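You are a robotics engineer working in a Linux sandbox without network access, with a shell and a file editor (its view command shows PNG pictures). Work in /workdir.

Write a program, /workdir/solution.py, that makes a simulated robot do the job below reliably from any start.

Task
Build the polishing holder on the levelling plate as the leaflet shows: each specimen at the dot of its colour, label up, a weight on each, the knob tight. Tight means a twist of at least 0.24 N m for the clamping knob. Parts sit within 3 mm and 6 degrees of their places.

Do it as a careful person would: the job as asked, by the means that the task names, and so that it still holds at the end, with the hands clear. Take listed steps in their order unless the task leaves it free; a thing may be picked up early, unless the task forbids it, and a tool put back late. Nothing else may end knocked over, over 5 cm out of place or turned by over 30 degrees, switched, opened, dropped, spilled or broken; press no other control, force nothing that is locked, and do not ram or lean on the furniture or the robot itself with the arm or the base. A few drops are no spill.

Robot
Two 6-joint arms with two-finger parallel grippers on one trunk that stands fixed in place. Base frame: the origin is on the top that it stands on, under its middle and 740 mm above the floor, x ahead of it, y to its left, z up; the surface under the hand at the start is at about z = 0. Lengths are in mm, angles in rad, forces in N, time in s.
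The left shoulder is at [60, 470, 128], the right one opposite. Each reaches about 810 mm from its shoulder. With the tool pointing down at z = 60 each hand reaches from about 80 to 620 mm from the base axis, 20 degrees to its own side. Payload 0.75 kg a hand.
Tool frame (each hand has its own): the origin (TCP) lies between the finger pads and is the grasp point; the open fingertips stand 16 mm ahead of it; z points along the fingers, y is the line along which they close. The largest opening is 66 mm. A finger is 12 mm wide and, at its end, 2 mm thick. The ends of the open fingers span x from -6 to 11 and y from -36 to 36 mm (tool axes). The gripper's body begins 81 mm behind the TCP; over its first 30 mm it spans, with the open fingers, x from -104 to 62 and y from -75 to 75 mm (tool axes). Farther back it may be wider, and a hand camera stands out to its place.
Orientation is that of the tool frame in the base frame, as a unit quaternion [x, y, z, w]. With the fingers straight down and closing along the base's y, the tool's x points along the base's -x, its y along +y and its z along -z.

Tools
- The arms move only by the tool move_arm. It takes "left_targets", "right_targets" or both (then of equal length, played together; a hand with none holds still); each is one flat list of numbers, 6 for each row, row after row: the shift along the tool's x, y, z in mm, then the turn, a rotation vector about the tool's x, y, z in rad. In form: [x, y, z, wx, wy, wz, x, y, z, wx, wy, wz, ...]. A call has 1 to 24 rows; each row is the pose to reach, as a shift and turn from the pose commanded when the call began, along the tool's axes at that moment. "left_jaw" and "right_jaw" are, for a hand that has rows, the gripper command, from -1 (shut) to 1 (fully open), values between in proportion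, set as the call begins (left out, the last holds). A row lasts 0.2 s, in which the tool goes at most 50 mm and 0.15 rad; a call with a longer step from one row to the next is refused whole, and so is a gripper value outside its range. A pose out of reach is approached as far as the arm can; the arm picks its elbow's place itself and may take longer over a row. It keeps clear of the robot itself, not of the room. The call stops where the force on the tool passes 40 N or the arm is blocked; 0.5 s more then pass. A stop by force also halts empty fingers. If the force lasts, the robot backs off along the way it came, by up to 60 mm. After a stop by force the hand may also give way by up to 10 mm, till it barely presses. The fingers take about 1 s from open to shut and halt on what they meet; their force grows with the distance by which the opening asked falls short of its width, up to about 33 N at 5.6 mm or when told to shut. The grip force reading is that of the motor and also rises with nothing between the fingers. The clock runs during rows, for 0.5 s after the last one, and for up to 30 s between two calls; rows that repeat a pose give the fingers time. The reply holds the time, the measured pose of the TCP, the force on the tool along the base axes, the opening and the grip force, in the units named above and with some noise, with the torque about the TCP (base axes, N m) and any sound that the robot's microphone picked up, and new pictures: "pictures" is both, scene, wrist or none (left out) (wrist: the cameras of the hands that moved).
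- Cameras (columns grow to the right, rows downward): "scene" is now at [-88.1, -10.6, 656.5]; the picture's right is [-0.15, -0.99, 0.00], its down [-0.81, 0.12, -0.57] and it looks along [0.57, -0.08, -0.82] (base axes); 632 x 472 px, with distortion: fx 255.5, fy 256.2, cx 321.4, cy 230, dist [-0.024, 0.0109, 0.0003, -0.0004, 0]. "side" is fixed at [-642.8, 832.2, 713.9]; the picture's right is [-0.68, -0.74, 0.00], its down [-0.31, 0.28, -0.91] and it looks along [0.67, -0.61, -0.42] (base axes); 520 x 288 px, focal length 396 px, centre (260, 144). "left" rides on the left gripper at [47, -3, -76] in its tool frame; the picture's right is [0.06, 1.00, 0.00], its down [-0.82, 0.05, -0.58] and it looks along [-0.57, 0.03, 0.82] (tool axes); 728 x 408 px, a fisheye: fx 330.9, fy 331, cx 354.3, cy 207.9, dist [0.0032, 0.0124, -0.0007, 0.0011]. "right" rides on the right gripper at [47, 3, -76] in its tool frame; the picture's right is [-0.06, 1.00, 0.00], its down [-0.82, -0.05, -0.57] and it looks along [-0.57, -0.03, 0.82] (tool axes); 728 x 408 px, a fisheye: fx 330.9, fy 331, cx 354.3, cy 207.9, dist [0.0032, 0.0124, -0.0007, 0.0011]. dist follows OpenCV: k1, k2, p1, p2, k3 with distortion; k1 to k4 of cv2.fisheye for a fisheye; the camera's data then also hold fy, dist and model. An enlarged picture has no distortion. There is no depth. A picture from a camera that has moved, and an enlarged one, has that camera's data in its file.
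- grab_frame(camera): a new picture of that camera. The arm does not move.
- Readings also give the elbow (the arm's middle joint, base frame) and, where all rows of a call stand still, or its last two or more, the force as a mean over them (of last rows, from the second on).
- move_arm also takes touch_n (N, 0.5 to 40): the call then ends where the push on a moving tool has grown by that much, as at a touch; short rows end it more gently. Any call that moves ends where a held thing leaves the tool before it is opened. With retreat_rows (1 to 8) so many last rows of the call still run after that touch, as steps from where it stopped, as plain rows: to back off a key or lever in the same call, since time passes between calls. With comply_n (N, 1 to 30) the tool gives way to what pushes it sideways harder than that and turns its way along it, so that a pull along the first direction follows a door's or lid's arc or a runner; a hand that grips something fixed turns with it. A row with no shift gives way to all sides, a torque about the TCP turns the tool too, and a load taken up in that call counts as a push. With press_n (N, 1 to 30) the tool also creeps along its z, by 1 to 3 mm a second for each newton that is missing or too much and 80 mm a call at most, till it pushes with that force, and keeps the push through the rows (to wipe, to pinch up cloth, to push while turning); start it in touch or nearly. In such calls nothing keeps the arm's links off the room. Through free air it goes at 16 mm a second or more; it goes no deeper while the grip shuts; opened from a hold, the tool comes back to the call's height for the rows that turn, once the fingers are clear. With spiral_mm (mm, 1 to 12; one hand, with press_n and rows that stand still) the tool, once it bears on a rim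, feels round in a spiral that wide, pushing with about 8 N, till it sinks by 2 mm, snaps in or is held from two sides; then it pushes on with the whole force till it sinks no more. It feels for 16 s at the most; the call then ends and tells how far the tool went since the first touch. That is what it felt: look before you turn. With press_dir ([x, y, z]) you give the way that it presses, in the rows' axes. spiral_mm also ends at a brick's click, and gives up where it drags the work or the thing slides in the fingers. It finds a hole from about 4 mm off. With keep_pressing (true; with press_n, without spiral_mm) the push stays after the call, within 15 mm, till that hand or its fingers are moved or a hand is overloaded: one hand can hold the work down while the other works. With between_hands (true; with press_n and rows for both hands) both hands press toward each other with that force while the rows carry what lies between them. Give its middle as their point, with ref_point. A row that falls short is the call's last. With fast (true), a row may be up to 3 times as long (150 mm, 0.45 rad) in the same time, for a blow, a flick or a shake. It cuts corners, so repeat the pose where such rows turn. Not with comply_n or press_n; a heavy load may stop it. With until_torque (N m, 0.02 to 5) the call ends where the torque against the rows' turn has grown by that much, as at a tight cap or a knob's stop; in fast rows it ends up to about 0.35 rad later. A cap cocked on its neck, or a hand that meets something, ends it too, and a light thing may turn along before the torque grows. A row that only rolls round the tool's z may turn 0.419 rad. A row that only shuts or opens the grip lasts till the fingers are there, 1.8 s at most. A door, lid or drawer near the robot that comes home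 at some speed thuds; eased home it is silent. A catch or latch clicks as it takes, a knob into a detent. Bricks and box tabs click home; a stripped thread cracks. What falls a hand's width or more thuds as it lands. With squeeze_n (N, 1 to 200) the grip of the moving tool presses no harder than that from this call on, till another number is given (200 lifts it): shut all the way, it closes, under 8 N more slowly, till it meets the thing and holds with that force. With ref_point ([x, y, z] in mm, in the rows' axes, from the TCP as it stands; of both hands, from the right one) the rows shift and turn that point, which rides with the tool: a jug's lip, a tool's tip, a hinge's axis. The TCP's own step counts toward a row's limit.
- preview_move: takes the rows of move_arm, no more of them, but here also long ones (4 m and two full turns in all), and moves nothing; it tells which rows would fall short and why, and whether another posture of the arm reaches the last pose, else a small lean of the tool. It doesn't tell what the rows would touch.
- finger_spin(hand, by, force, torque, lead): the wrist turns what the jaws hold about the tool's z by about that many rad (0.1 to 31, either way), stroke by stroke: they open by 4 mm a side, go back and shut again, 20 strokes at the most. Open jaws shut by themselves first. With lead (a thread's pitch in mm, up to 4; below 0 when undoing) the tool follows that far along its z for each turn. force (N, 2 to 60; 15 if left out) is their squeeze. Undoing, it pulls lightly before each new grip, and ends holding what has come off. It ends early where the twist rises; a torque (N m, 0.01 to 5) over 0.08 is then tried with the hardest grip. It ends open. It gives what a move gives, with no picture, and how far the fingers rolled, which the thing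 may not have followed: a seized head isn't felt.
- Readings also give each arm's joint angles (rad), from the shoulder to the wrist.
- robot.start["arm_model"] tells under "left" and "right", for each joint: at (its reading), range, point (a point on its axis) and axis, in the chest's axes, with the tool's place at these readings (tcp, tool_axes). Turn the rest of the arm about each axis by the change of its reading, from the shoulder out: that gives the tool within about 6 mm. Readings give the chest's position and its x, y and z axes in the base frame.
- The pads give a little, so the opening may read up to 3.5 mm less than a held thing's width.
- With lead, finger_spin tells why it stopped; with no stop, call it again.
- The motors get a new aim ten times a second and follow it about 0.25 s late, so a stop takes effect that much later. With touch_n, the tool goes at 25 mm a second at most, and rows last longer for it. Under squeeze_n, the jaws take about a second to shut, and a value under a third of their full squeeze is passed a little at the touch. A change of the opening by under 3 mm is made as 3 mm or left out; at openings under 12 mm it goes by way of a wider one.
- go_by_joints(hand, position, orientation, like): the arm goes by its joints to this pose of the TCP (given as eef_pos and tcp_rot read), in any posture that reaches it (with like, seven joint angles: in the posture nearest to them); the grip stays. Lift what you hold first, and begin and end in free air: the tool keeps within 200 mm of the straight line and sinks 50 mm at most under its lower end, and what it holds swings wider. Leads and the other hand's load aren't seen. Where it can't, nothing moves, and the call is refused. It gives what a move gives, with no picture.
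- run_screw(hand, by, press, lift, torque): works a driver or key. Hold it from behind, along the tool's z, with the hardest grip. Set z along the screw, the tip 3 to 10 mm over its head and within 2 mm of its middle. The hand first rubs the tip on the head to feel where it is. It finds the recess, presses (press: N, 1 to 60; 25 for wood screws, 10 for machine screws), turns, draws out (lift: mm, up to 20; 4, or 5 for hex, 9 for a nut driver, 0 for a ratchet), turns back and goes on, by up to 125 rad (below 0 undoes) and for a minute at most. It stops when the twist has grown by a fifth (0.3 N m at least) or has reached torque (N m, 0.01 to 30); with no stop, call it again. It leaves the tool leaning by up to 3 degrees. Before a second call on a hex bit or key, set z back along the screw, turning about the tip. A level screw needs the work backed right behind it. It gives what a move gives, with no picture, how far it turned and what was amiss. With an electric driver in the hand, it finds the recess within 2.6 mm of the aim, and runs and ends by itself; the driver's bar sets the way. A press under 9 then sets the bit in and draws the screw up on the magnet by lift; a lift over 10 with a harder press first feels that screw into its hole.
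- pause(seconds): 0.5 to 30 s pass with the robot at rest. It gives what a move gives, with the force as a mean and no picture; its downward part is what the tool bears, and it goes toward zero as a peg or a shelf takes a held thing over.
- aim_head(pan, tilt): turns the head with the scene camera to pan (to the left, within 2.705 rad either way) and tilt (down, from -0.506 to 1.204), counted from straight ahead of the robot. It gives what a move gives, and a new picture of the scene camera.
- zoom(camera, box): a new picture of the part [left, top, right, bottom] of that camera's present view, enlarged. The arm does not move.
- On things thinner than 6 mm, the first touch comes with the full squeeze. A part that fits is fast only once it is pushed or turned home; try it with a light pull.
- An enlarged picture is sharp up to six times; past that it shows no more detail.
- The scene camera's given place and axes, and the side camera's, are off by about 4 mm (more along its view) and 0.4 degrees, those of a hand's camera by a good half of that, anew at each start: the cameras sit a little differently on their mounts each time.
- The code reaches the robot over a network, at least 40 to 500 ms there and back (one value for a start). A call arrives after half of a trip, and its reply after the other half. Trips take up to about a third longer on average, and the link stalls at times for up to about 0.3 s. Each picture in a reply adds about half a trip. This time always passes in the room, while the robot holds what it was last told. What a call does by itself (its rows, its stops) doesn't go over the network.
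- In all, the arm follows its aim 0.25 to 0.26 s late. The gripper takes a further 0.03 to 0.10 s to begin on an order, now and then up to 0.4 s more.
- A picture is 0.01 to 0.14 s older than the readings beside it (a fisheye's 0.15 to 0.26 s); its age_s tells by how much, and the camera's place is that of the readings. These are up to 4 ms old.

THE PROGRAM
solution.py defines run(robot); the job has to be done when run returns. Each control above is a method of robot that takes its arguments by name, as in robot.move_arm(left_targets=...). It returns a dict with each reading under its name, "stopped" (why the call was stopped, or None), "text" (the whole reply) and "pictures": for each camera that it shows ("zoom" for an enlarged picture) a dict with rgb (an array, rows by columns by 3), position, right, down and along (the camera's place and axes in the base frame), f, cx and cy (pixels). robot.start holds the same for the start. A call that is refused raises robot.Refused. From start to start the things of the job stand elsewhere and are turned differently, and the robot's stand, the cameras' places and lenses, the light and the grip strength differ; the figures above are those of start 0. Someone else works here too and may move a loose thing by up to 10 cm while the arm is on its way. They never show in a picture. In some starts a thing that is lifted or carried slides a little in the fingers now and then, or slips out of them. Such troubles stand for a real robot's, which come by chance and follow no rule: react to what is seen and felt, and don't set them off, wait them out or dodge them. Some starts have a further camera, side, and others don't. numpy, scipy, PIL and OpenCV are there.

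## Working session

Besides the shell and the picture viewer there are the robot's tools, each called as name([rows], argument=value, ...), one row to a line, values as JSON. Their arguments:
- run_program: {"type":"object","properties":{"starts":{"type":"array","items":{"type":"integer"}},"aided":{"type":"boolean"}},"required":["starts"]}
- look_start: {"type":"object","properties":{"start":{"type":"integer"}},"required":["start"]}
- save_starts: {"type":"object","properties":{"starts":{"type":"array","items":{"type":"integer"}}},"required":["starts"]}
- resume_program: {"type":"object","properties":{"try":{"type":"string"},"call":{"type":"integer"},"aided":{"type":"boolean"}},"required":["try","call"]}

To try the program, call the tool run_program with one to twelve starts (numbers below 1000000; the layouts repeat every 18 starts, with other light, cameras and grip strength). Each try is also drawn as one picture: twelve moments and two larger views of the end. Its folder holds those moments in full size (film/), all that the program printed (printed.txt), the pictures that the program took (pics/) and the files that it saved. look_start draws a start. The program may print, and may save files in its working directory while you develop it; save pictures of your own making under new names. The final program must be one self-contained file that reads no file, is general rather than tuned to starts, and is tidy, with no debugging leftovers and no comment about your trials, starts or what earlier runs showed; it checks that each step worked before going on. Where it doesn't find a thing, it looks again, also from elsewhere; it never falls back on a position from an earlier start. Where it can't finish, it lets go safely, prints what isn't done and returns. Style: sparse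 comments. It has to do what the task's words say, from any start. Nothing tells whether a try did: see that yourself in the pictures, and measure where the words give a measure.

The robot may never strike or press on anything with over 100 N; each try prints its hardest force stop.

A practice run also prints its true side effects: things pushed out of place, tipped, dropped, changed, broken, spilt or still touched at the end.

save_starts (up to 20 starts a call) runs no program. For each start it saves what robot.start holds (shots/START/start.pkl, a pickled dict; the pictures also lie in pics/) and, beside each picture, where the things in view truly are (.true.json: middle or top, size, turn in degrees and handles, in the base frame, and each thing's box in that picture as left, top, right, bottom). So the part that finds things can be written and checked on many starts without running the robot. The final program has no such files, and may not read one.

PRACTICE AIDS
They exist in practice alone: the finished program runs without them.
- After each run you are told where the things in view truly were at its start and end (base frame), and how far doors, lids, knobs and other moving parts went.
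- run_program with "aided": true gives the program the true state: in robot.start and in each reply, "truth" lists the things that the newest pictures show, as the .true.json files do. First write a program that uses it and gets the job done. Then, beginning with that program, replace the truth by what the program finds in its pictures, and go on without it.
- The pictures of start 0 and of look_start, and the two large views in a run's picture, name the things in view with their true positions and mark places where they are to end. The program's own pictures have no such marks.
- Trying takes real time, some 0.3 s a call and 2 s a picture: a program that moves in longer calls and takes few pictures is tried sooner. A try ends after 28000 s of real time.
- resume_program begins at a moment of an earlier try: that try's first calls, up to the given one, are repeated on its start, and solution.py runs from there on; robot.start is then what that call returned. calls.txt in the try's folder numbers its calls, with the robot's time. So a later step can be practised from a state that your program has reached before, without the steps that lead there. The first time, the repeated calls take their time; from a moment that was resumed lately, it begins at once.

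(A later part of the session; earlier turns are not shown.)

View /workdir/v/a.png

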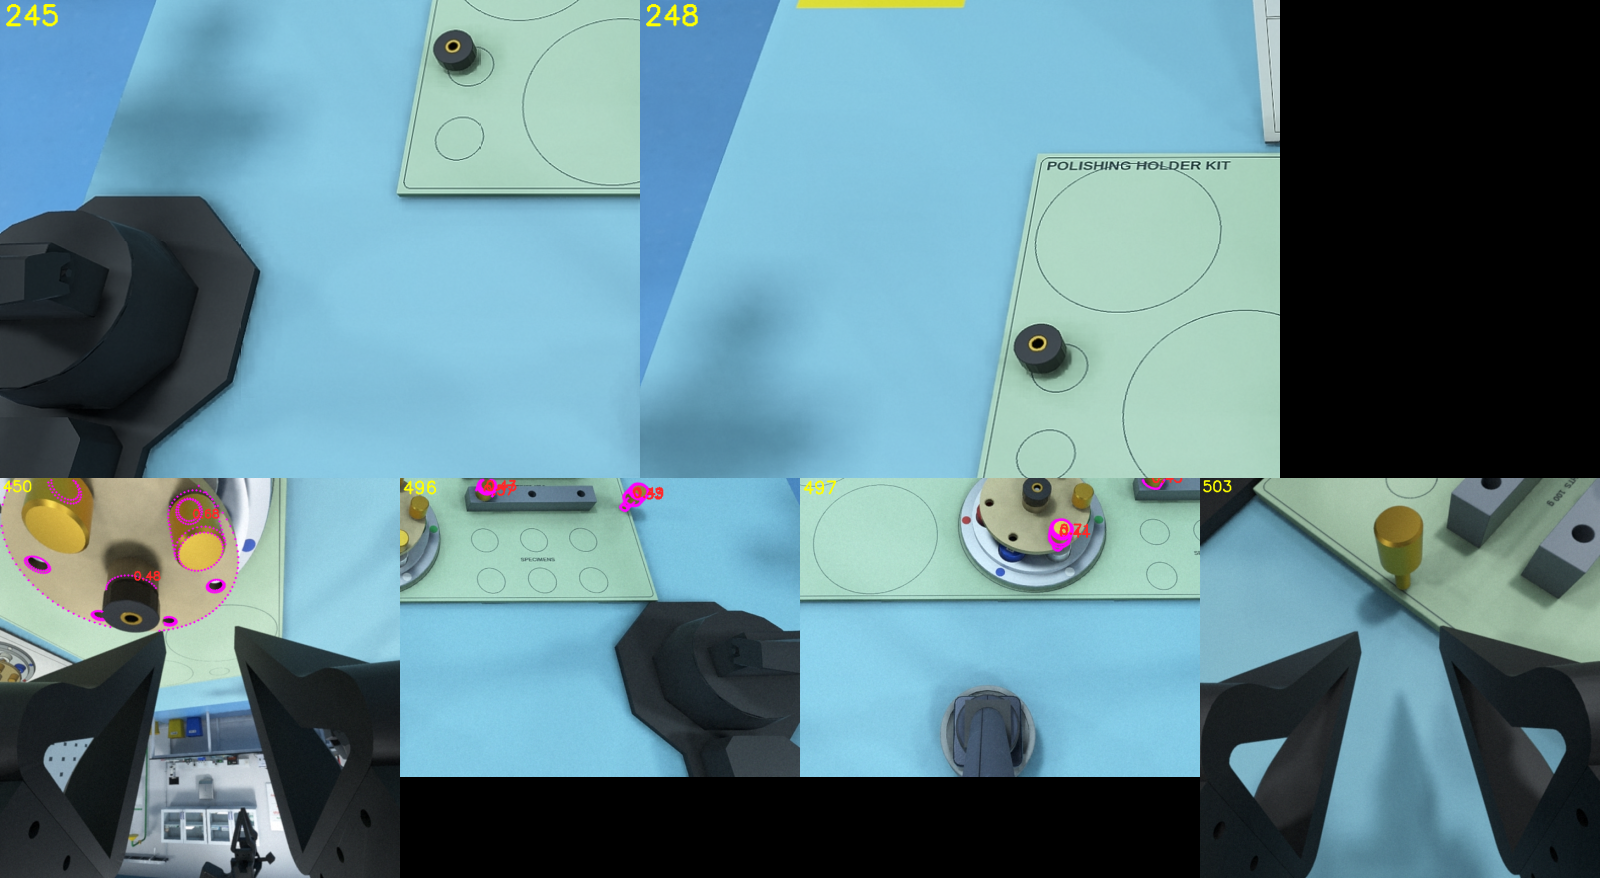

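```bash
cd /workdir && ls && wc -l src/*.py
```

```text
an1.py
build.py
dev.py
e1.py
e2.py
e3.py
e4.py
exp0.py
ins.py
j.py
kin0.py
m1.py
m2.py
m3.py
m4.py
meas.py
mont.py
ov.py
pics
rep.py
resume.py
runs
shots
solution.py
src
start0
t1.py
t2.py
t3.py
v
v1.py
v2.py
v3.py
v4.py
v5.py
x1.py
  104 src/a_base.py
  172 src/b_shape.py
  258 src/c_view.py
  201 src/d_arm.py
  284 src/e_bench.py
  125 src/f_plan.py
  349 src/g_hand.py
  242 src/h_job.py
   63 src/z_trace.py
 1798 total
```

```bash
cd /workdir && cat src/a_base.py src/b_shape.py
```

```text
"""Builds the polishing holder: disc, specimens, ring, guide disc, knob, weights."""
from contextlib import suppress

import cv2
import numpy as np
from numpy.linalg import inv, norm
from scipy.optimize import linear_sum_assignment
from scipy.spatial.transform import Rotation

UP = np.array([0.0, 0.0, 1.0])
SIXTHS = np.radians(60 * np.arange(6))


class Failed(Exception):
    """A step did not work out."""


TROUBLES = Failed, ValueError, cv2.error


# ---------------------------------------------------------------- geometry

def unit(v):
    return np.asarray(v, float) / max(norm(v), 1e-9)


def turn(vector):
    return cv2.Rodrigues(np.asarray(vector, float))[0]


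def turn_vector(rotation):
    return Rotation.from_matrix(rotation).as_rotvec()


def about_y(angle):
    c, s = np.cos(angle), np.sin(angle)
    return np.array([[c, 0, s], [0, 1, 0], [-s, 0, c]])


def about_z(angle):
    c, s = np.cos(angle), np.sin(angle)
    return np.array([[c, -s, 0], [s, c, 0], [0, 0, 1]])


def frame(rotation=None, origin=(0, 0, 0)):
    pose = np.eye(4)
    if rotation is not None:
        pose[:3, :3] = rotation
    pose[:3, 3] = origin
    return pose


def shifted(pose, shift):
    return frame(pose[:3, :3], pose[:3, 3] + shift)


def spun(pose, angle):
    return pose @ frame(about_z(angle))


def difference(pose, origin):
    return np.r_[pose[:3, 3] - origin[:3, 3], turn_vector(pose[:3, :3] @ origin[:3, :3].T)]


def advanced(pose, step):
    return frame(turn(step[3:]) @ pose[:3, :3], pose[:3, 3] + step[:3])


def apply(pose, points):
    return np.asarray(points, float) @ pose[:3, :3].T + pose[:3, 3]


def local_to(pose, points):
    return (points - pose[:3, 3]) @ pose[:3, :3]


def angle_between(a, b):
    return np.arctan2(norm(np.cross(a, b)), np.dot(a, b))


def swing(a, b):
    """The shortest turn that takes direction a to direction b."""
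    axis = np.cross(a, b)
    if norm(axis) < 1e-9:
        axis = np.cross(a, [0.6, 0.8, 0.0])
    return turn(unit(axis) * angle_between(a, b))


def heading(pose):
    return np.arctan2(pose[1, 0], pose[0, 0])


def tilt(pose):
    return angle_between(pose[:3, 2], UP)


def wrap(angle, period=2 * np.pi):
    return (angle + period / 2) % period - period / 2


def around(radius, angles, z=0.0):
    return np.stack([radius * np.cos(angles), radius * np.sin(angles), z + 0 * angles], -1)


# ---------------------------------------------------------------- shapes

def segment(start, end, fractions):
    """Points along a straight edge, with their tangents."""
    start, end = np.asarray(start, float), np.asarray(end, float)
    return start + np.outer(fractions, end - start), np.tile(unit(end - start), (len(fractions), 1))


def joined(pieces):
    return tuple(np.vstack(column) for column in zip(*pieces))


class Shape:
    """Upright cylinders (x, y, radius, bottom, top) and visible circles (x, y, radius, z)."""

    def __init__(self, solids, circles=(), flanks=()):
        self.solids = np.array(solids, float)
        self.circles, self.flanks = circles, flanks
        self.radius = (np.hypot(*self.solids[:, :2].T) + self.solids[:, 2]).max()
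        self.size = np.hypot(self.radius, abs(self.solids[:, 3:]).max())
        self.bulk, self.level = UP * self.solids[0, 3:].mean(), self.solids[0, 4]
        self.skin, self.flesh = (
            np.vstack([around(radius - inset, np.arange(16) * np.pi / 8, z) + [x, y, 0]
                       for x, y, radius, bottom, top in solids for z in (bottom + inset, top - inset)])
            for inset in (0, 2.5))

    def hides(self, points, eye, grow=0.0):
        hidden = np.zeros(len(points), bool)
        way = eye - points
        a = np.maximum((way[:, :2] ** 2).sum(1), 1e-9)
        rise = np.where(abs(way[:, 2]) < 1e-6, 1e-6, way[:, 2])
        for x, y, radius, bottom, top in self.solids:
            off = points[:, :2] - [x, y]
            b = (off * way[:, :2]).sum(1)
            room = b * b - a * ((off ** 2).sum(1) - (radius + grow) ** 2)
            root = np.sqrt(np.maximum(room, 0))
            t0, t1 = (bottom - grow - points[:, 2]) / rise, (top + grow - points[:, 2]) / rise
            enter = np.maximum(np.maximum((-b - root) / a, np.minimum(t0, t1)), 0)
            leave = np.minimum(np.minimum((-b + root) / a, np.maximum(t0, t1)), 1)
            hidden |= (room > 0) & (leave > enter)
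        return hidden

    def outline(self, eye):
        """Points and tangents of the edges that are seen from eye."""
        pieces = []
        for x, y, radius, z in self.circles:
            angles = np.linspace(0, 2 * np.pi, int(12 * radius ** 0.5), endpoint=False)
            pieces.append((around(radius, angles, z) + [x, y, 0], around(1, angles + np.pi / 2)))
        distance = np.hypot(eye[0], eye[1])
        for radius, bottom, top in self.flanks:
            for side in (-1, 1) if distance > 1.2 * radius else ():
                angle = np.arctan2(eye[1], eye[0]) + side * np.arccos(radius / distance)
                slope = np.sin(angle_between(eye, UP))
                count = int((top - bottom) * slope / 2) + 1
                pieces.append(segment(around(radius, angle, bottom), around(radius, angle, top),
                                      (np.arange(count) + 1) / (count + 1)))
        points, tangents = joined(pieces)
        seen = ~self.hides(points, eye, -0.3)
        return points[seen], tangents[seen]

    def distance(self, points):
        """From each point to the nearest solid; negative inside."""
        s = self.solids[:, None, :]
        across = np.hypot(points[:, 0] - s[..., 0], points[:, 1] - s[..., 1]) - s[..., 2]
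        along = np.maximum(s[..., 3] - points[:, 2], points[:, 2] - s[..., 4])
        outside = np.hypot(np.maximum(across, 0), np.maximum(along, 0))
        return (outside + np.minimum(np.maximum(across, along), 0)).min(0)


class Block:
    def __init__(self, *sides):
        self.half = np.array(sides) / 2
        self.radius, self.size, self.level = self.half[:2].min(), norm(self.half), self.half[2]
        self.skin = self.half * [(x, y, z) for z in (1, -1)
                                 for x, y in ((1, 1), (1, -1), (-1, -1), (-1, 1))]
        self.flesh = self.half * [(x, y, 1) for x in (-0.7, 0.7) for y in np.linspace(-0.95, 0.95, 20)]

    def hides(self, points, eye, grow=0.0):
        way = np.where(abs(eye - points) < 1e-6, 1e-6, eye - points)
        t0, t1 = (-self.half - grow - points) / way, (self.half + grow - points) / way
        return np.minimum(t0, t1).max(1).clip(min=0) < np.maximum(t0, t1).min(1).clip(max=1)

    def outline(self, eye):
        corners = self.skin[:4]
        return joined(segment(a, b, np.linspace(0.1, 0.9, int(8 + norm(a - b) / 8)))
                      for a, b in zip(corners, np.roll(corners, 1, 0)))

    def distance(self, points):
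        beyond = abs(points) - self.half
        return norm(np.maximum(beyond, 0), axis=1) + np.minimum(beyond.max(1), 0)


def unhidden(points, eye, others, grow):
    seen = np.ones(len(points), bool)
    for shape, pose in others:
        seen &= ~shape.hides(local_to(pose, points), local_to(pose, eye), grow)
    return seen


class Group:
    """Posed shapes that move as one, in the frame of the first."""

    def __init__(self, members):
        self.radius = members[0][0].radius
        self.members = [(shape, inv(members[0][1]) @ pose) for shape, pose in members]

    def outline(self, eye):
        pieces = []
        for k, (shape, pose) in enumerate(self.members):
            points, tangents = shape.outline(local_to(pose, eye))
            points, tangents = apply(pose, points), tangents @ pose[:3, :3].T
            seen = unhidden(points, eye, self.members[:k] + self.members[k + 1:], 0.5)
            pieces.append((points[seen], tangents[seen]))
        return joined(pieces)


class Gripper:
    """The gripper at one opening, in the tool frame: balls that wrap it, and its fingers' edges."""

    SECTIONS = [(16, -1.5, 8, 0, 2.5), (8, -4, 10, 0.5, 6), (0, -6.5, 11.5, 1, 9.5),
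                (-10, -10, 13.5, 2, 14), (-20, -14, 15.5, 3, 18), (-30, -19, 18, 3.5, 23),
                (-40, -23, 22, 4.5, 26.5), (-52, -28, 31, 5.5, 29), (-65, -21, 21, 6, 29)]
    BODY = ([(x, y, -90, 20) for x in (-10, 10) for y in range(-64, 65, 16)]
            + [(x, y, z, 20) for x, z in ((-35, -100), (-55, -128), (-80, -112), (-100, -112),
                                          (-105, -128), (20, -120)) for y in (-14, 14)]
            + [(48, 0, -82, 19)] + [(0, 0, z, 55) for z in (-170, -205)])
    radius = 40.0

    def __init__(self, width):
        self.sides = [(np.array([0, side * width / 2, 0]), np.array([1, side, 1])) for side in (-1, 1)]
        finger = np.array([(x, y, z) for z, x0, x1, y0, y1 in self.SECTIONS
                           for x in (x0, (x0 + x1) / 2, x1) for y in (y0, y1)])
        self.fingers = [base + finger * mirror for base, mirror in self.sides]
        self.points = np.vstack(self.fingers + [np.array(self.BODY)[:, :3]])
        self.margins = np.r_[np.tile((16 - finger[:, 2]) / 30, 2), np.array(self.BODY)[:, 3]]

    def outline(self, eye):
        edges = [((8.15, 3.05, 14.8), (15.2, 17.8, -20), np.linspace(0.04, 0.8, 24)),
                 ((-1.3, -0.1, 14.9), (-19.4, 4.5, -40), np.linspace(0.04, 0.6, 24)),
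                 ((8.15, -0.1, 14.8), (-1.3, -0.1, 14.9), np.linspace(0.25, 0.75, 8))]
        return joined(segment(base + mirror * a, base + mirror * b, fractions)
                      for base, mirror in self.sides for a, b, fractions in edges)


def centred(*circles):
    return [(0, 0, radius, z) for radius, z in circles]


def sixfold(at, radius, z):
    return [(x, y, radius, z) for x, y, _ in around(at, SIXTHS)]


def turned(solids, circles):
    """A shape from stacked cylinders (radius, bottom, top)."""
    return Shape([(0, 0) + solid for solid in solids], circles, solids)


# Sizes in mm. A loose part has its origin in its middle; the plate has it on its top face.
PITCH_RADIUS, DOT_RADIUS, PLATE_HEIGHT, MAT_HEIGHT = 56.0, 86.0, 20.0, 8.0
PLATE = Shape([(0, 0, 93, -12, 0), (0, 0, 10.4, 0, 57), (0, 0, 4, 57, 70)],
              centred((93, 0)) + sixfold(DOT_RADIUS, 6, 0))
DISC = Shape([(0, 0, 78, -12, -2), (0, 0, 16, -2, 12)],
             centred((78, -2), (16, 12)) + sixfold(PITCH_RADIUS, 17.5, -2))
GUIDE = Shape([(0, 0, 68, -11, -3.75), (0, 0, 16, -3.75, 11)],
              centred((68, -3), (16, 11)) + sixfold(PITCH_RADIUS, 6.4, -3) + sixfold(PITCH_RADIUS, 5.4, -4))
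SPECIMEN = turned([(16, -12, 12)], centred((16, 11.6), (16, -11.6)))
RING = turned([(17, -6, 6)], centred((17, 5.4), (17, -5.4), (10.9, 6), (10.9, -6)))
KNOB = turned([(17, -3, 9), (10, -9, -3)], centred((16.8, 8.6), (16.8, -3), (6.4, 9), (4.1, 9), (10, -9)))
WEIGHT = turned([(12, -1, 23), (5, -23, -1)], centred((12, 21.5), (10.5, 23), (12, -1), (5, -22.5)))
RACK = Block(26, 184, 22)
```

```bash
cd /workdir && cat src/c_view.py
```

```text
# ---------------------------------------------------------------- pictures

# Ranges of hue, saturation and value, once the mat has been brought to MAT_COLOUR.
MAT_COLOUR = np.array([178.0, 205.0, 176.0])
COLOURS = {
    "red": ((340, 11), (0.45, 1), (0.12, 9)), "orange": ((11, 33), (0.4, 1), (0.15, 9)),
    "yellow": ((35, 78), (0.48, 1), (0.12, 9)), "tan": ((20, 68), (0.15, 0.48), (0.25, 9)),
    "green": ((110, 168), (0.42, 1), (0.12, 9)), "blue": ((212, 250), (0.45, 1), (0.15, 9)),
    "black": ((0, 360), (0, 0.6), (0, 0.3)), "white": ((0, 360), (0, 0.1), (0.42, 9)),
    "grey": ((185, 250), (0.1, 0.3), (0.25, 0.68)), "mat": ((85, 145), (0.09, 0.25), (0.45, 9)),
}


def camera_pose(picture):
    axes = np.array([picture["right"], picture["down"], picture["along"]], float).T
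    return frame(Rotation.from_matrix(axes).as_matrix(), picture["position"])


class View:
    """An enlarged picture with its camera's pose. doubt is the credit for a fit of the wrong colour."""

    def __init__(self, picture, pose, gain=1.0, doubt=0.15):
        self.rgb = np.ascontiguousarray(picture["rgb"], np.uint8)
        self.place(pose)
        self.f, self.centre = picture["f"], np.array([picture["cx"], picture["cy"]]) - 0.5
        self.height, self.width = self.rgb.shape[:2]
        self.tone = cv2.GaussianBlur(16 * np.sqrt(self.rgb.astype(np.float32) + 8), (0, 0), 1.0)
        self.free = np.ones(self.rgb.shape[:2], np.uint8)
        self.gain, self.doubt, self.responses, self.masks = gain, doubt, {}, {}

    def place(self, pose):
        self.pose, self.eye = pose, pose[:3, 3]

    def project(self, points):
        local = (np.asarray(points, float) - self.eye) @ self.pose[:3, :3]
        return local[..., :2] / np.maximum(local[..., 2:], 1.0) * self.f + self.centre

    def ray(self, pixels):
        flat = (np.asarray(pixels, float) - self.centre) / self.f
        return np.concatenate([flat, np.ones_like(flat[..., :1])], -1) @ self.pose[:3, :3].T

    def on_level(self, pixels, z):
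        way = self.ray(pixels)
        return self.eye + way * (z - self.eye[2]) / way[..., 2:]

    def scale(self, point):
        """Pixels to a millimetre at that point."""
        return self.f / max((point - self.eye) @ self.pose[:3, 2], 20.0)

    def shows(self, pixels):
        u, v = np.round(np.moveaxis(pixels, -1, 0)).astype(int)
        inside = (u >= 3) & (v >= 3) & (u < self.width - 3) & (v < self.height - 3)
        return inside & (self.free[v * inside, u * inside] > 0)

    def share(self, points):
        return self.shows(self.project(points)).mean()

    def sample(self, image, pixels):
        grid = np.atleast_2d(pixels).astype(np.float32).reshape(len(pixels), -1, 2)
        values = cv2.remap(image, grid, None, cv2.INTER_LINEAR, borderMode=cv2.BORDER_REPLICATE)
        return values.reshape(pixels.shape[:-1] + image.shape[2:])

    def blank(self, mask, corners):
        """Clears a mask where a convex body shows."""
        hull = cv2.convexHull(np.clip(self.project(corners), -9000, 9000).astype(np.int32))
        cv2.fillConvexPoly(mask, hull, 0)
        cv2.polylines(mask, [hull], True, 0, 5)

    def cover(self, centres, radii):
        """Leaves out what some balls hide."""
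        for centre, radius in zip(centres, radii):
            if (centre - self.eye) @ self.pose[:3, 2] > radius + 20:
                u, v = np.clip(self.project(centre), -9000, 9000)
                cv2.circle(self.free, (int(u), int(v)), int(radius * self.scale(centre)), 0, -1)

    def labelled(self, pose):
        """Whether a specimen's upper face has print on it."""
        grid = np.mgrid[-7:7.1:0.7, -7:7.1:0.7, 12:13].reshape(3, -1).T
        values = np.log(self.sample(self.rgb, self.project(apply(pose, grid))) + 15.0)
        return np.ptp(np.percentile(values, [5, 95], axis=0), axis=0).max() > 0.35

    def typical(self, points):
        """The median colour at those of the points that are in view."""
        pixels = self.project(points)
        pixels = pixels[self.shows(pixels)]
        return np.median(self.sample(self.rgb, pixels), 0) + 1.0 if len(pixels) else np.ones(3)

    def mask(self, colour):
        if colour not in self.masks:
            even = cv2.blur(self.rgb, (3, 3)) * self.gain / 255
            hue, saturation, value = cv2.split(cv2.cvtColor(even.astype(np.float32), cv2.COLOR_RGB2HSV))
            (h0, h1), (s0, s1), (v0, v1) = COLOURS[colour]
            inside = (hue >= h0) & (hue <= h1) if h0 < h1 else (hue >= h0) | (hue <= h1)
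            inside &= (saturation >= s0) & (saturation <= s1) & (value >= v0) & (value <= v1)
            self.masks[colour] = inside.astype(np.uint8)
        return self.masks[colour]

    def patches(self, colour, stroke):
        """The outlines of the patches of a colour, largest first, without thin strokes."""
        pen = np.ones((max(int(stroke), 2),) * 2, np.uint8)
        mask = cv2.morphologyEx(self.mask(colour) & self.free, cv2.MORPH_OPEN, pen)
        outlines = cv2.findContours(mask, cv2.RETR_EXTERNAL, cv2.CHAIN_APPROX_NONE)[0]
        return sorted(outlines, key=cv2.contourArea, reverse=True)

    def fill(self, points, colour):
        """The share of the points in view that show the colour."""
        pixels = self.project(points)
        pixels = pixels[self.shows(pixels)]
        return self.sample(self.mask(colour), pixels).mean() if len(pixels) > 5 else 0.0

    def contour(self, shape, pose, others=()):
        """The shape's visible edge points, their pixels and their normals in the picture."""
        points, tangents = shape.outline(local_to(pose, self.eye))
        points, tangents = apply(pose, points), tangents @ pose[:3, :3].T
        pixels = self.project(points)
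        seen = self.shows(pixels) & unhidden(points, self.eye, others, 1.0)
        along = self.project(points + 0.1 * tangents) - pixels
        along /= np.maximum(norm(along, axis=1, keepdims=True), 1e-9)
        return points[seen], pixels[seen], (along[:, ::-1] * [1, -1])[seen]

    def edges(self, pixels, normals, reach):
        """For each pixel, the offset and strength of the likeliest edge along its normal."""
        step = max(0.5, reach / 16)
        gap = max(1, int(round(0.9 / step)))
        offsets = np.arange(-np.ceil(reach / step) - gap - 1, np.ceil(reach / step) + gap + 2) * step
        line = pixels[:, None] + offsets[:, None] * normals[:, None]
        along = (normals[:, ::-1] * [1, -1])[:, None]
        rows = [self.sample(self.tone, line + k * along) for k in (-2.5, 0, 2.5)]
        profile = sum(rows) / 3
        slope = norm(profile[:, 2 * gap:] - profile[:, :-2 * gap], axis=2)
        slant = norm(rows[2] - rows[0], axis=2)[:, gap:-gap]
        offsets = offsets[gap + 1:-gap - 1]
        before, here, after = slope[:, :-2], slope[:, 1:-1], slope[:, 2:]
        peak = (here >= before) & (here >= after) & (here > 0.7 * slant[:, 1:-1])
        merit = peak * np.sqrt(here) * np.exp(-0.8 * (offsets / reach) ** 2)
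        k = merit.argmax(1)
        a, b, c, good = (m[np.arange(len(k)), k] for m in (before, here, after, peak))
        fine = np.clip(0.5 * (a - c) / np.minimum(a - 2 * b + c, -1e-6), -0.5, 0.5)
        return offsets[k] + step * fine, b * good

    def shrunk(self, image, shrink):
        padded = np.pad(image.astype(np.float32), [(0, shrink)] * 2 + [(0, 0)] * (image.ndim - 2), "edge")
        return cv2.resize(padded, None, fx=1 / shrink, fy=1 / shrink, interpolation=cv2.INTER_AREA)

    def response(self, shrink):
        """How well an edge of each of eight directions shows, on a coarser grid."""
        if shrink not in self.responses:
            small = self.shrunk(self.tone, shrink)
            gx, gy = (cv2.Sobel(small, cv2.CV_32F, *d) / 4 for d in ((1, 0), (0, 1)))
            xx, xy, yy = (gx * gx).sum(2), (gx * gy).sum(2), (gy * gy).sum(2)
            maps = []
            for angle in np.arange(8) * np.pi / 8:
                c, s = np.cos(angle), np.sin(angle)
                across = np.maximum(c * c * xx + 2 * c * s * xy + s * s * yy, 0)
                net = np.sqrt(across) - 1.5 * np.sqrt(np.maximum(xx + yy - across, 0)) - 2
                net = np.maximum(net, 0).astype(np.float32)
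                maps.append(cv2.GaussianBlur(net / (net + 10), (0, 0), 0.8))
            self.responses[shrink] = maps
        return self.responses[shrink]


def mat_gain(view, plate):
    """The factors that undo the camera's colour cast, from the mat around the plate."""
    return MAT_COLOUR / view.typical(apply(plate, around(105, np.linspace(0, 6.2, 90), -12)))


class Fit:
    """A pose, with the share of the outline that the picture bears out."""

    def __init__(self, pose, support=0.0):
        self.pose, self.support = pose, support


def refine(view, shape, pose, reach, slack, others=()):
    """Moves the pose till the outline lies on the picture's edges.

    reach is how far off the outline may be (mm); slack is how far the pose may stray from the
    given one, in place (mm), tilt and heading (rad).
    """
    prior, stiffness = pose, 1 / np.repeat(slack, (3, 2, 1)) ** 2
    scale = view.scale(pose[:3, 3])
    finest = max(2.0, 0.5 * scale)
    for span in np.geomspace(max(reach * scale, finest), finest, 5).tolist() + [finest] * 2:
        points, pixels, normals = view.contour(shape, pose, others)
        if len(points) < 12:
            return Fit(pose)
        offsets, strengths = view.edges(pixels, normals, span)
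        trust = strengths ** 2 / (strengths ** 2 + 25)
        local = (points - view.eye) @ view.pose[:3, :3]
        pull = np.c_[normals, -(normals * local[:, :2]).sum(1) / local[:, 2]]
        pull = (pull * view.f / local[:, 2:]) @ view.pose[:3, :3].T
        jacobian = np.c_[pull, np.cross(points - pose[:3, 3], pull)]
        stray = difference(pose, prior)
        step = np.zeros(6)
        for softness in np.array([1.0, 0.5, 0.3, 0.2, 0.2]) * span:
            weights = trust / (1 + ((offsets - jacobian @ step) / softness) ** 2) ** 2 / span ** 2
            lhs = (jacobian.T * weights) @ jacobian + np.diag(stiffness)
            step = np.linalg.solve(lhs, jacobian.T @ (weights * offsets) - stiffness * stray)
        pose = advanced(pose, step)
    close = np.exp(-((offsets - jacobian @ step) / (0.5 * finest)) ** 2)
    whole = len(view.contour(shape, pose)[0]) if others else 0
    return Fit(pose, float(trust @ close / np.sqrt(len(points) * max(whole, len(points)))))


def slide(view, shape, guesses, reach, others=(), colour=None, keep=3):
    """Slides each guess across the picture; returns those that then match it best."""
    scale = view.scale(guesses[0][:3, 3])
    shrink = max(1, int(round(scale * max(0.7, shape.radius / 70))))
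    half = int(np.ceil(reach * scale / shrink))
    layers = view.response(shrink) + ([view.shrunk(view.mask(colour), shrink)] if colour else [])
    layers = [np.pad(layer, half + 1) for layer in layers]
    rows, columns = np.mgrid[-half:half + 1, -half:half + 1]
    nearness = 1 - 0.15 * (rows ** 2 + columns ** 2) / half ** 2

    def average(which, pixels):
        cells = np.round((pixels + 0.5) / shrink - 0.5).astype(int) + 1
        return sum(layers[k][v:v + 2 * half + 1, u:u + 2 * half + 1]
                   for k, (u, v) in zip(which, cells)) / max(len(cells), 1)

    found = []
    for pose in guesses:
        _, pixels, normals = view.contour(shape, pose, others)
        if len(pixels) < 12:
            continue
        directions = np.round(np.arctan2(normals[:, 1], normals[:, 0]) * 8 / np.pi).astype(int) % 8
        total = average(directions, pixels) * nearness * len(pixels) ** 0.3
        if colour:
            flesh = apply(pose, shape.flesh[::2])
            flesh = view.project(flesh[unhidden(flesh, view.eye, others, -1)])
            total = total * (view.doubt + average([8] * len(flesh), flesh[view.shows(flesh)]))
        v, u = np.unravel_index(total.argmax(), total.shape)
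        middle = pose[:3, 3]
        old = view.ray(view.project(middle))
        new = view.ray(view.project(middle) + shrink * np.array([u - half, v - half]))
        found.append((total.max(), shifted(pose, (new - old) * norm(middle - view.eye) / norm(old))))
    return [pose for _, pose in sorted(found, key=lambda f: -f[0])[:keep]]


def match(view, shape, guesses, reach, slack, others=(), colour=None):
    """The best fit near any of the guesses."""
    fits = [refine(view, shape, guess, max(2.0, shape.radius / 25), slack, others)
            for guess in slide(view, shape, guesses, reach, others, colour, 3 + len(guesses) // 12)]
    for fit in fits if colour else ():
        flesh = apply(fit.pose, shape.flesh)
        fit.support *= min(1.0, view.doubt + view.fill(flesh[unhidden(flesh, view.eye, others, -1)], colour))
    return max(fits, key=lambda fit: fit.support, default=Fit(guesses[0]))


def locate(view, shape, pose, reach, slack, others=(), colour=None, spins=(0.0,)):
    """Finds a shape that is within about reach (mm) of the given pose."""
    way = unit(pose[:3, 3] - view.eye)
    stride = norm(pose[:3, 3] - view.eye) * max(0.02, 0.7 / shape.radius)
    count = int(min(reach, 1.5 * slack[0]) / stride + 0.5)
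    guesses = [shifted(spun(pose, spin), way * stride * k)
               for k in range(-count, count + 1) for spin in spins]
    return match(view, shape, guesses, reach, slack, others, colour)
```

```bash
cd /workdir && cat src/d_arm.py
```

```text
# ---------------------------------------------------------------- arms

JOINTS = [0, 1, 3, 4, 5, 6]
OPENING = 66.0


class Chain:
    """The kinematics of one arm: waist, shoulder, elbow and a ball wrist."""

    def __init__(self, model, chest):
        at, point = np.array(model["at"])[JOINTS], np.array(model["point"])[JOINTS]
        self.start, self.limits = at, np.array(model["range"])[JOINTS]
        self.sense = np.sign(model["axis"][0][2])
        self.shoulder = point[1] + np.round(chest, 0)
        upper = about_z(-self.sense * at[0]) @ (point[2] - point[1])
        self.upper, self.bend = norm(upper), np.arctan2(upper[0], upper[2]) - at[1]
        self.fore, self.hand = norm(point[4] - point[2]), norm(model["tcp"] - point[4])

    def pose(self, q):
        waist = about_z(self.sense * q[0])
        fore = waist @ about_y(q[1] + q[2])
        tool = fore @ about_z(self.sense * q[3]) @ about_y(q[4]) @ about_z(self.sense * q[5])
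        elbow = self.shoulder + self.upper * (waist @ about_y(q[1] + self.bend))[:, 2]
        return frame(tool, elbow + self.fore * fore[:, 2] + self.hand * tool[:, 2])

    def joints(self, pose):
        """The angles for a pose, with the elbow up; out of reach, the elbow comes out straight."""
        x, y, z = pose[:3, 3] - self.hand * pose[:3, 2] - self.shoulder
        waist, out = np.arctan2(y, x), np.hypot(x, y)
        cosine = (out ** 2 + z ** 2 - self.upper ** 2 - self.fore ** 2) / (2 * self.upper * self.fore)
        fold = np.arccos(np.clip(cosine, -1, 1))
        lean = np.arctan2(out, z) - np.arctan2(self.fore * np.sin(fold),
                                               self.upper + self.fore * np.cos(fold))
        wrist = (about_z(waist) @ about_y(lean + fold)).T @ pose[:3, :3]
        return np.array([self.sense * waist, lean - self.bend, fold + self.bend,
                         self.sense * np.arctan2(wrist[1, 2], wrist[0, 2]),
                         np.arccos(np.clip(wrist[2, 2], -1, 1)),
                         self.sense * np.arctan2(wrist[2, 1], -wrist[2, 0])])

    def links(self, q):
        """Points along the upper arm and the forearm."""
        tool = self.pose(q)
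        elbow = self.shoulder + self.upper * (about_z(self.sense * q[0]) @ about_y(q[1] + self.bend))[:, 2]
        wrist = tool[:3, 3] - self.hand * tool[:3, 2]
        return np.vstack([np.linspace(self.shoulder, elbow, 8), np.linspace(elbow, wrist, 8)])

    def jacobian(self, q):
        here = self.pose(q)
        return np.array([difference(self.pose(q + step), here) for step in 1e-5 * np.eye(6)]).T / 1e-5

    def friction(self, q):
        """The usual lag of each joint (rad); the shoulder's grows with the weight that it bears."""
        out = norm((self.pose(q)[:3, 3] - self.shoulder)[:2])
        return np.array([2.2, 2.5 + 0.0235 * out, 7.5, 2.0, 2.5, 1.8]) / 1000

    def room(self, q):
        """How far (rad) the joints are from their ends and from a straight elbow or wrist."""
        ends = np.minimum(q - self.limits[:, 0], self.limits[:, 1] - q).min()
        return min(ends, q[2] - self.bend - 0.3, q[4] - 0.2, 2.2 - abs(q[3]))


class Arm:
    """One arm. Its poses are true ones: the readings, corrected by what its camera has seen."""

    def __init__(self, link, side):
        start = link.robot.start
        self.link, self.side = link, side
        self.chain = Chain(start["arm_model"][side], start["chest position"])
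        self.take_reading(start)
        self.command = self.chain.pose(self.read)
        self.mount = inv(self.command) @ camera_pose(start["pictures"][side])
        self.error = np.zeros(9)
        self.doubt = np.diag(np.square([0.02, 0.02, 0.02, 0.04, 0.04, 0.04, 4, 4, 2]))
        self.drag = Drag()
        link.arms.append(self)

    def pose_at(self, read):
        return shifted(self.chain.pose(read + self.error[:6]), self.error[6:])

    @property
    def pose(self):
        return self.pose_at(self.read)

    @property
    def rolled(self):
        return self.chain.sense * self.read[5]

    def joints(self, pose):
        return self.chain.joints(shifted(pose, -self.error[6:])) - self.error[:6]

    def correct(self, true_pose):
        """Takes in a sighted pose of the tool (a Kalman step on joint and base offsets)."""
        self.doubt += np.diag(np.square([0.002, 0.003, 0.003, 0.002, 0.003, 0.002, 0.7, 0.7, 0.7]))
        noise = np.diag(np.square([0.2, 0.2, 0.2, 0.002, 0.002, 0.002]))
        before = self.error
        for _ in range(3):
            slope = np.c_[self.chain.jacobian(self.read + self.error[:6]), np.eye(6)[:, :3]]
            gain = self.doubt @ slope.T @ inv(slope @ self.doubt @ slope.T + noise)
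            miss = difference(true_pose, self.pose) + slope @ (self.error - before)
            self.error = before + gain @ miss
        self.doubt -= gain @ slope @ self.doubt

    def take_reading(self, reply):
        """The joint readings are coarse; the position reading sharpens them."""
        q = np.array(reply[self.side + "_joint angles"])[JOINTS]
        rest = reply[self.side + "_eef_pos"] - self.chain.pose(q)[:3, 3]
        self.read = q + np.linalg.pinv(self.chain.jacobian(q)[:3], rcond=0.05) @ rest
        self.width = reply[self.side + "_width"]
        self.twist = -self.chain.pose(self.read)[:3, 2] @ reply[self.side + "_torque"]

    def play(self, rows, **options):
        """One call's rows, given as poses relative to the command; false after a stop on torque."""
        targets = [float(v) for row in rows for v in np.r_[row[:3, 3], turn_vector(row[:3, :3])]]
        reply = self.link.call("move_arm", **{self.side + "_targets": targets}, **options)
        self.command = self.command @ rows[-1]
        stop = reply["stopped"] or "out of reach" * ("out of reach" in reply["text"])
        if stop:
            self.command = self.chain.pose(self.read)
            self.drag.forget()
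            if "until_torque" not in options or "torque grew" not in stop:
                raise Failed(f"the {self.side} arm stopped: {stop}")
        return not stop

    def roll(self, by, pace=0.4, **options):
        """Turns the last joint alone, clockwise for a hand that points down."""
        angles = np.r_[np.linspace(0, by, int(abs(by) / pace) + 2), by]
        for first in range(0, len(angles) - 1, 24):
            rows = [frame(about_z(angle - angles[first])) for angle in angles[first + 1:first + 25]]
            if not self.play(rows, **options):
                return False
        return True

    def send(self, commands, **options):
        """Plays commanded poses as rows."""
        poses = []
        for pose in commands:
            last = poses[-1] if poses else self.command
            step = difference(pose, last)
            count = int(max(norm(step[:3]) / 48, norm(step[3:]) / 0.145)) + 1
            poses += [advanced(last, step * k / count) for k in range(1, count + 1)]
        for first in range(0, len(poses), 24):
            self.play([inv(self.command) @ pose for pose in poses[first:first + 24]], **options)

    def follow(self, path, free=True, **options):
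        """Goes through joint angles, leading each joint by its drag."""
        before, path = self.read, np.array(path)
        push, commands = np.zeros(6), []
        for q, step in zip(path, np.diff(np.vstack([before, path]), axis=0)):
            push = np.where(abs(step) > 0.0007 / np.sqrt(len(path)), np.sign(step), push)
            slope = push * self.chain.friction(q)
            commands.append(q + self.drag.lead(slope))
        self.send([self.chain.pose(q) for q in commands + commands[-1:]], **options)
        trace("follow", self.side, self.pose_at(path[-1]), self.pose, self.drag.state.copy())
        if free:
            self.drag.learn(slope, path[-1] - self.read, self.read - before)


class Drag:
    """Learns how far each soft joint trails its command: a sag plus a multiple of its friction."""

    NOISE = np.array([1, 3, 4, 1.5, 3, 1.5]) / 1000

    def __init__(self):
        self.state = np.tile([0.0, 1.0], (6, 1))
        self.doubt = np.tile(np.diag([0.01 ** 2, 0.25 ** 2]), (6, 1, 1))

    def forget(self):
        self.doubt[:, 0, 0] += 0.01 ** 2

    def lead(self, friction):
        return self.state[:, 0] + self.state[:, 1] * friction

    def learn(self, friction, short, moved):
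        self.doubt += np.diag([0.0006 ** 2 + (0.01 * min(norm(moved), 1)) ** 2, 0.03 ** 2])
        for j in np.flatnonzero(friction):
            if abs(moved[j]) > 0.001 or short[j] * np.sign(friction[j]) > 0.0007:
                slope = np.array([1, friction[j]])
                gain = self.doubt[j] @ slope / (slope @ self.doubt[j] @ slope + self.NOISE[j] ** 2)
                self.state[j] += gain * np.clip(short[j], -0.03, 0.03)
                self.doubt[j] -= np.outer(gain, slope @ self.doubt[j])
        self.state[:, 1] = np.clip(self.state[:, 1], 0.3, 2.5)


class Link:
    """The way to the robot; it hands each reply's readings to the arms."""

    def __init__(self, robot):
        self.robot, self.arms = robot, []

    def call(self, name, **arguments):
        try:
            reply = getattr(self.robot, name)(**arguments)
        except self.robot.Refused as refusal:
            raise Failed(f"{name} was refused: {refusal}") from refusal
        if "left_eef_pos" in reply:
            for arm in self.arms:
                arm.take_reading(reply)
        trace("call", name, arguments, reply)
        return reply
```

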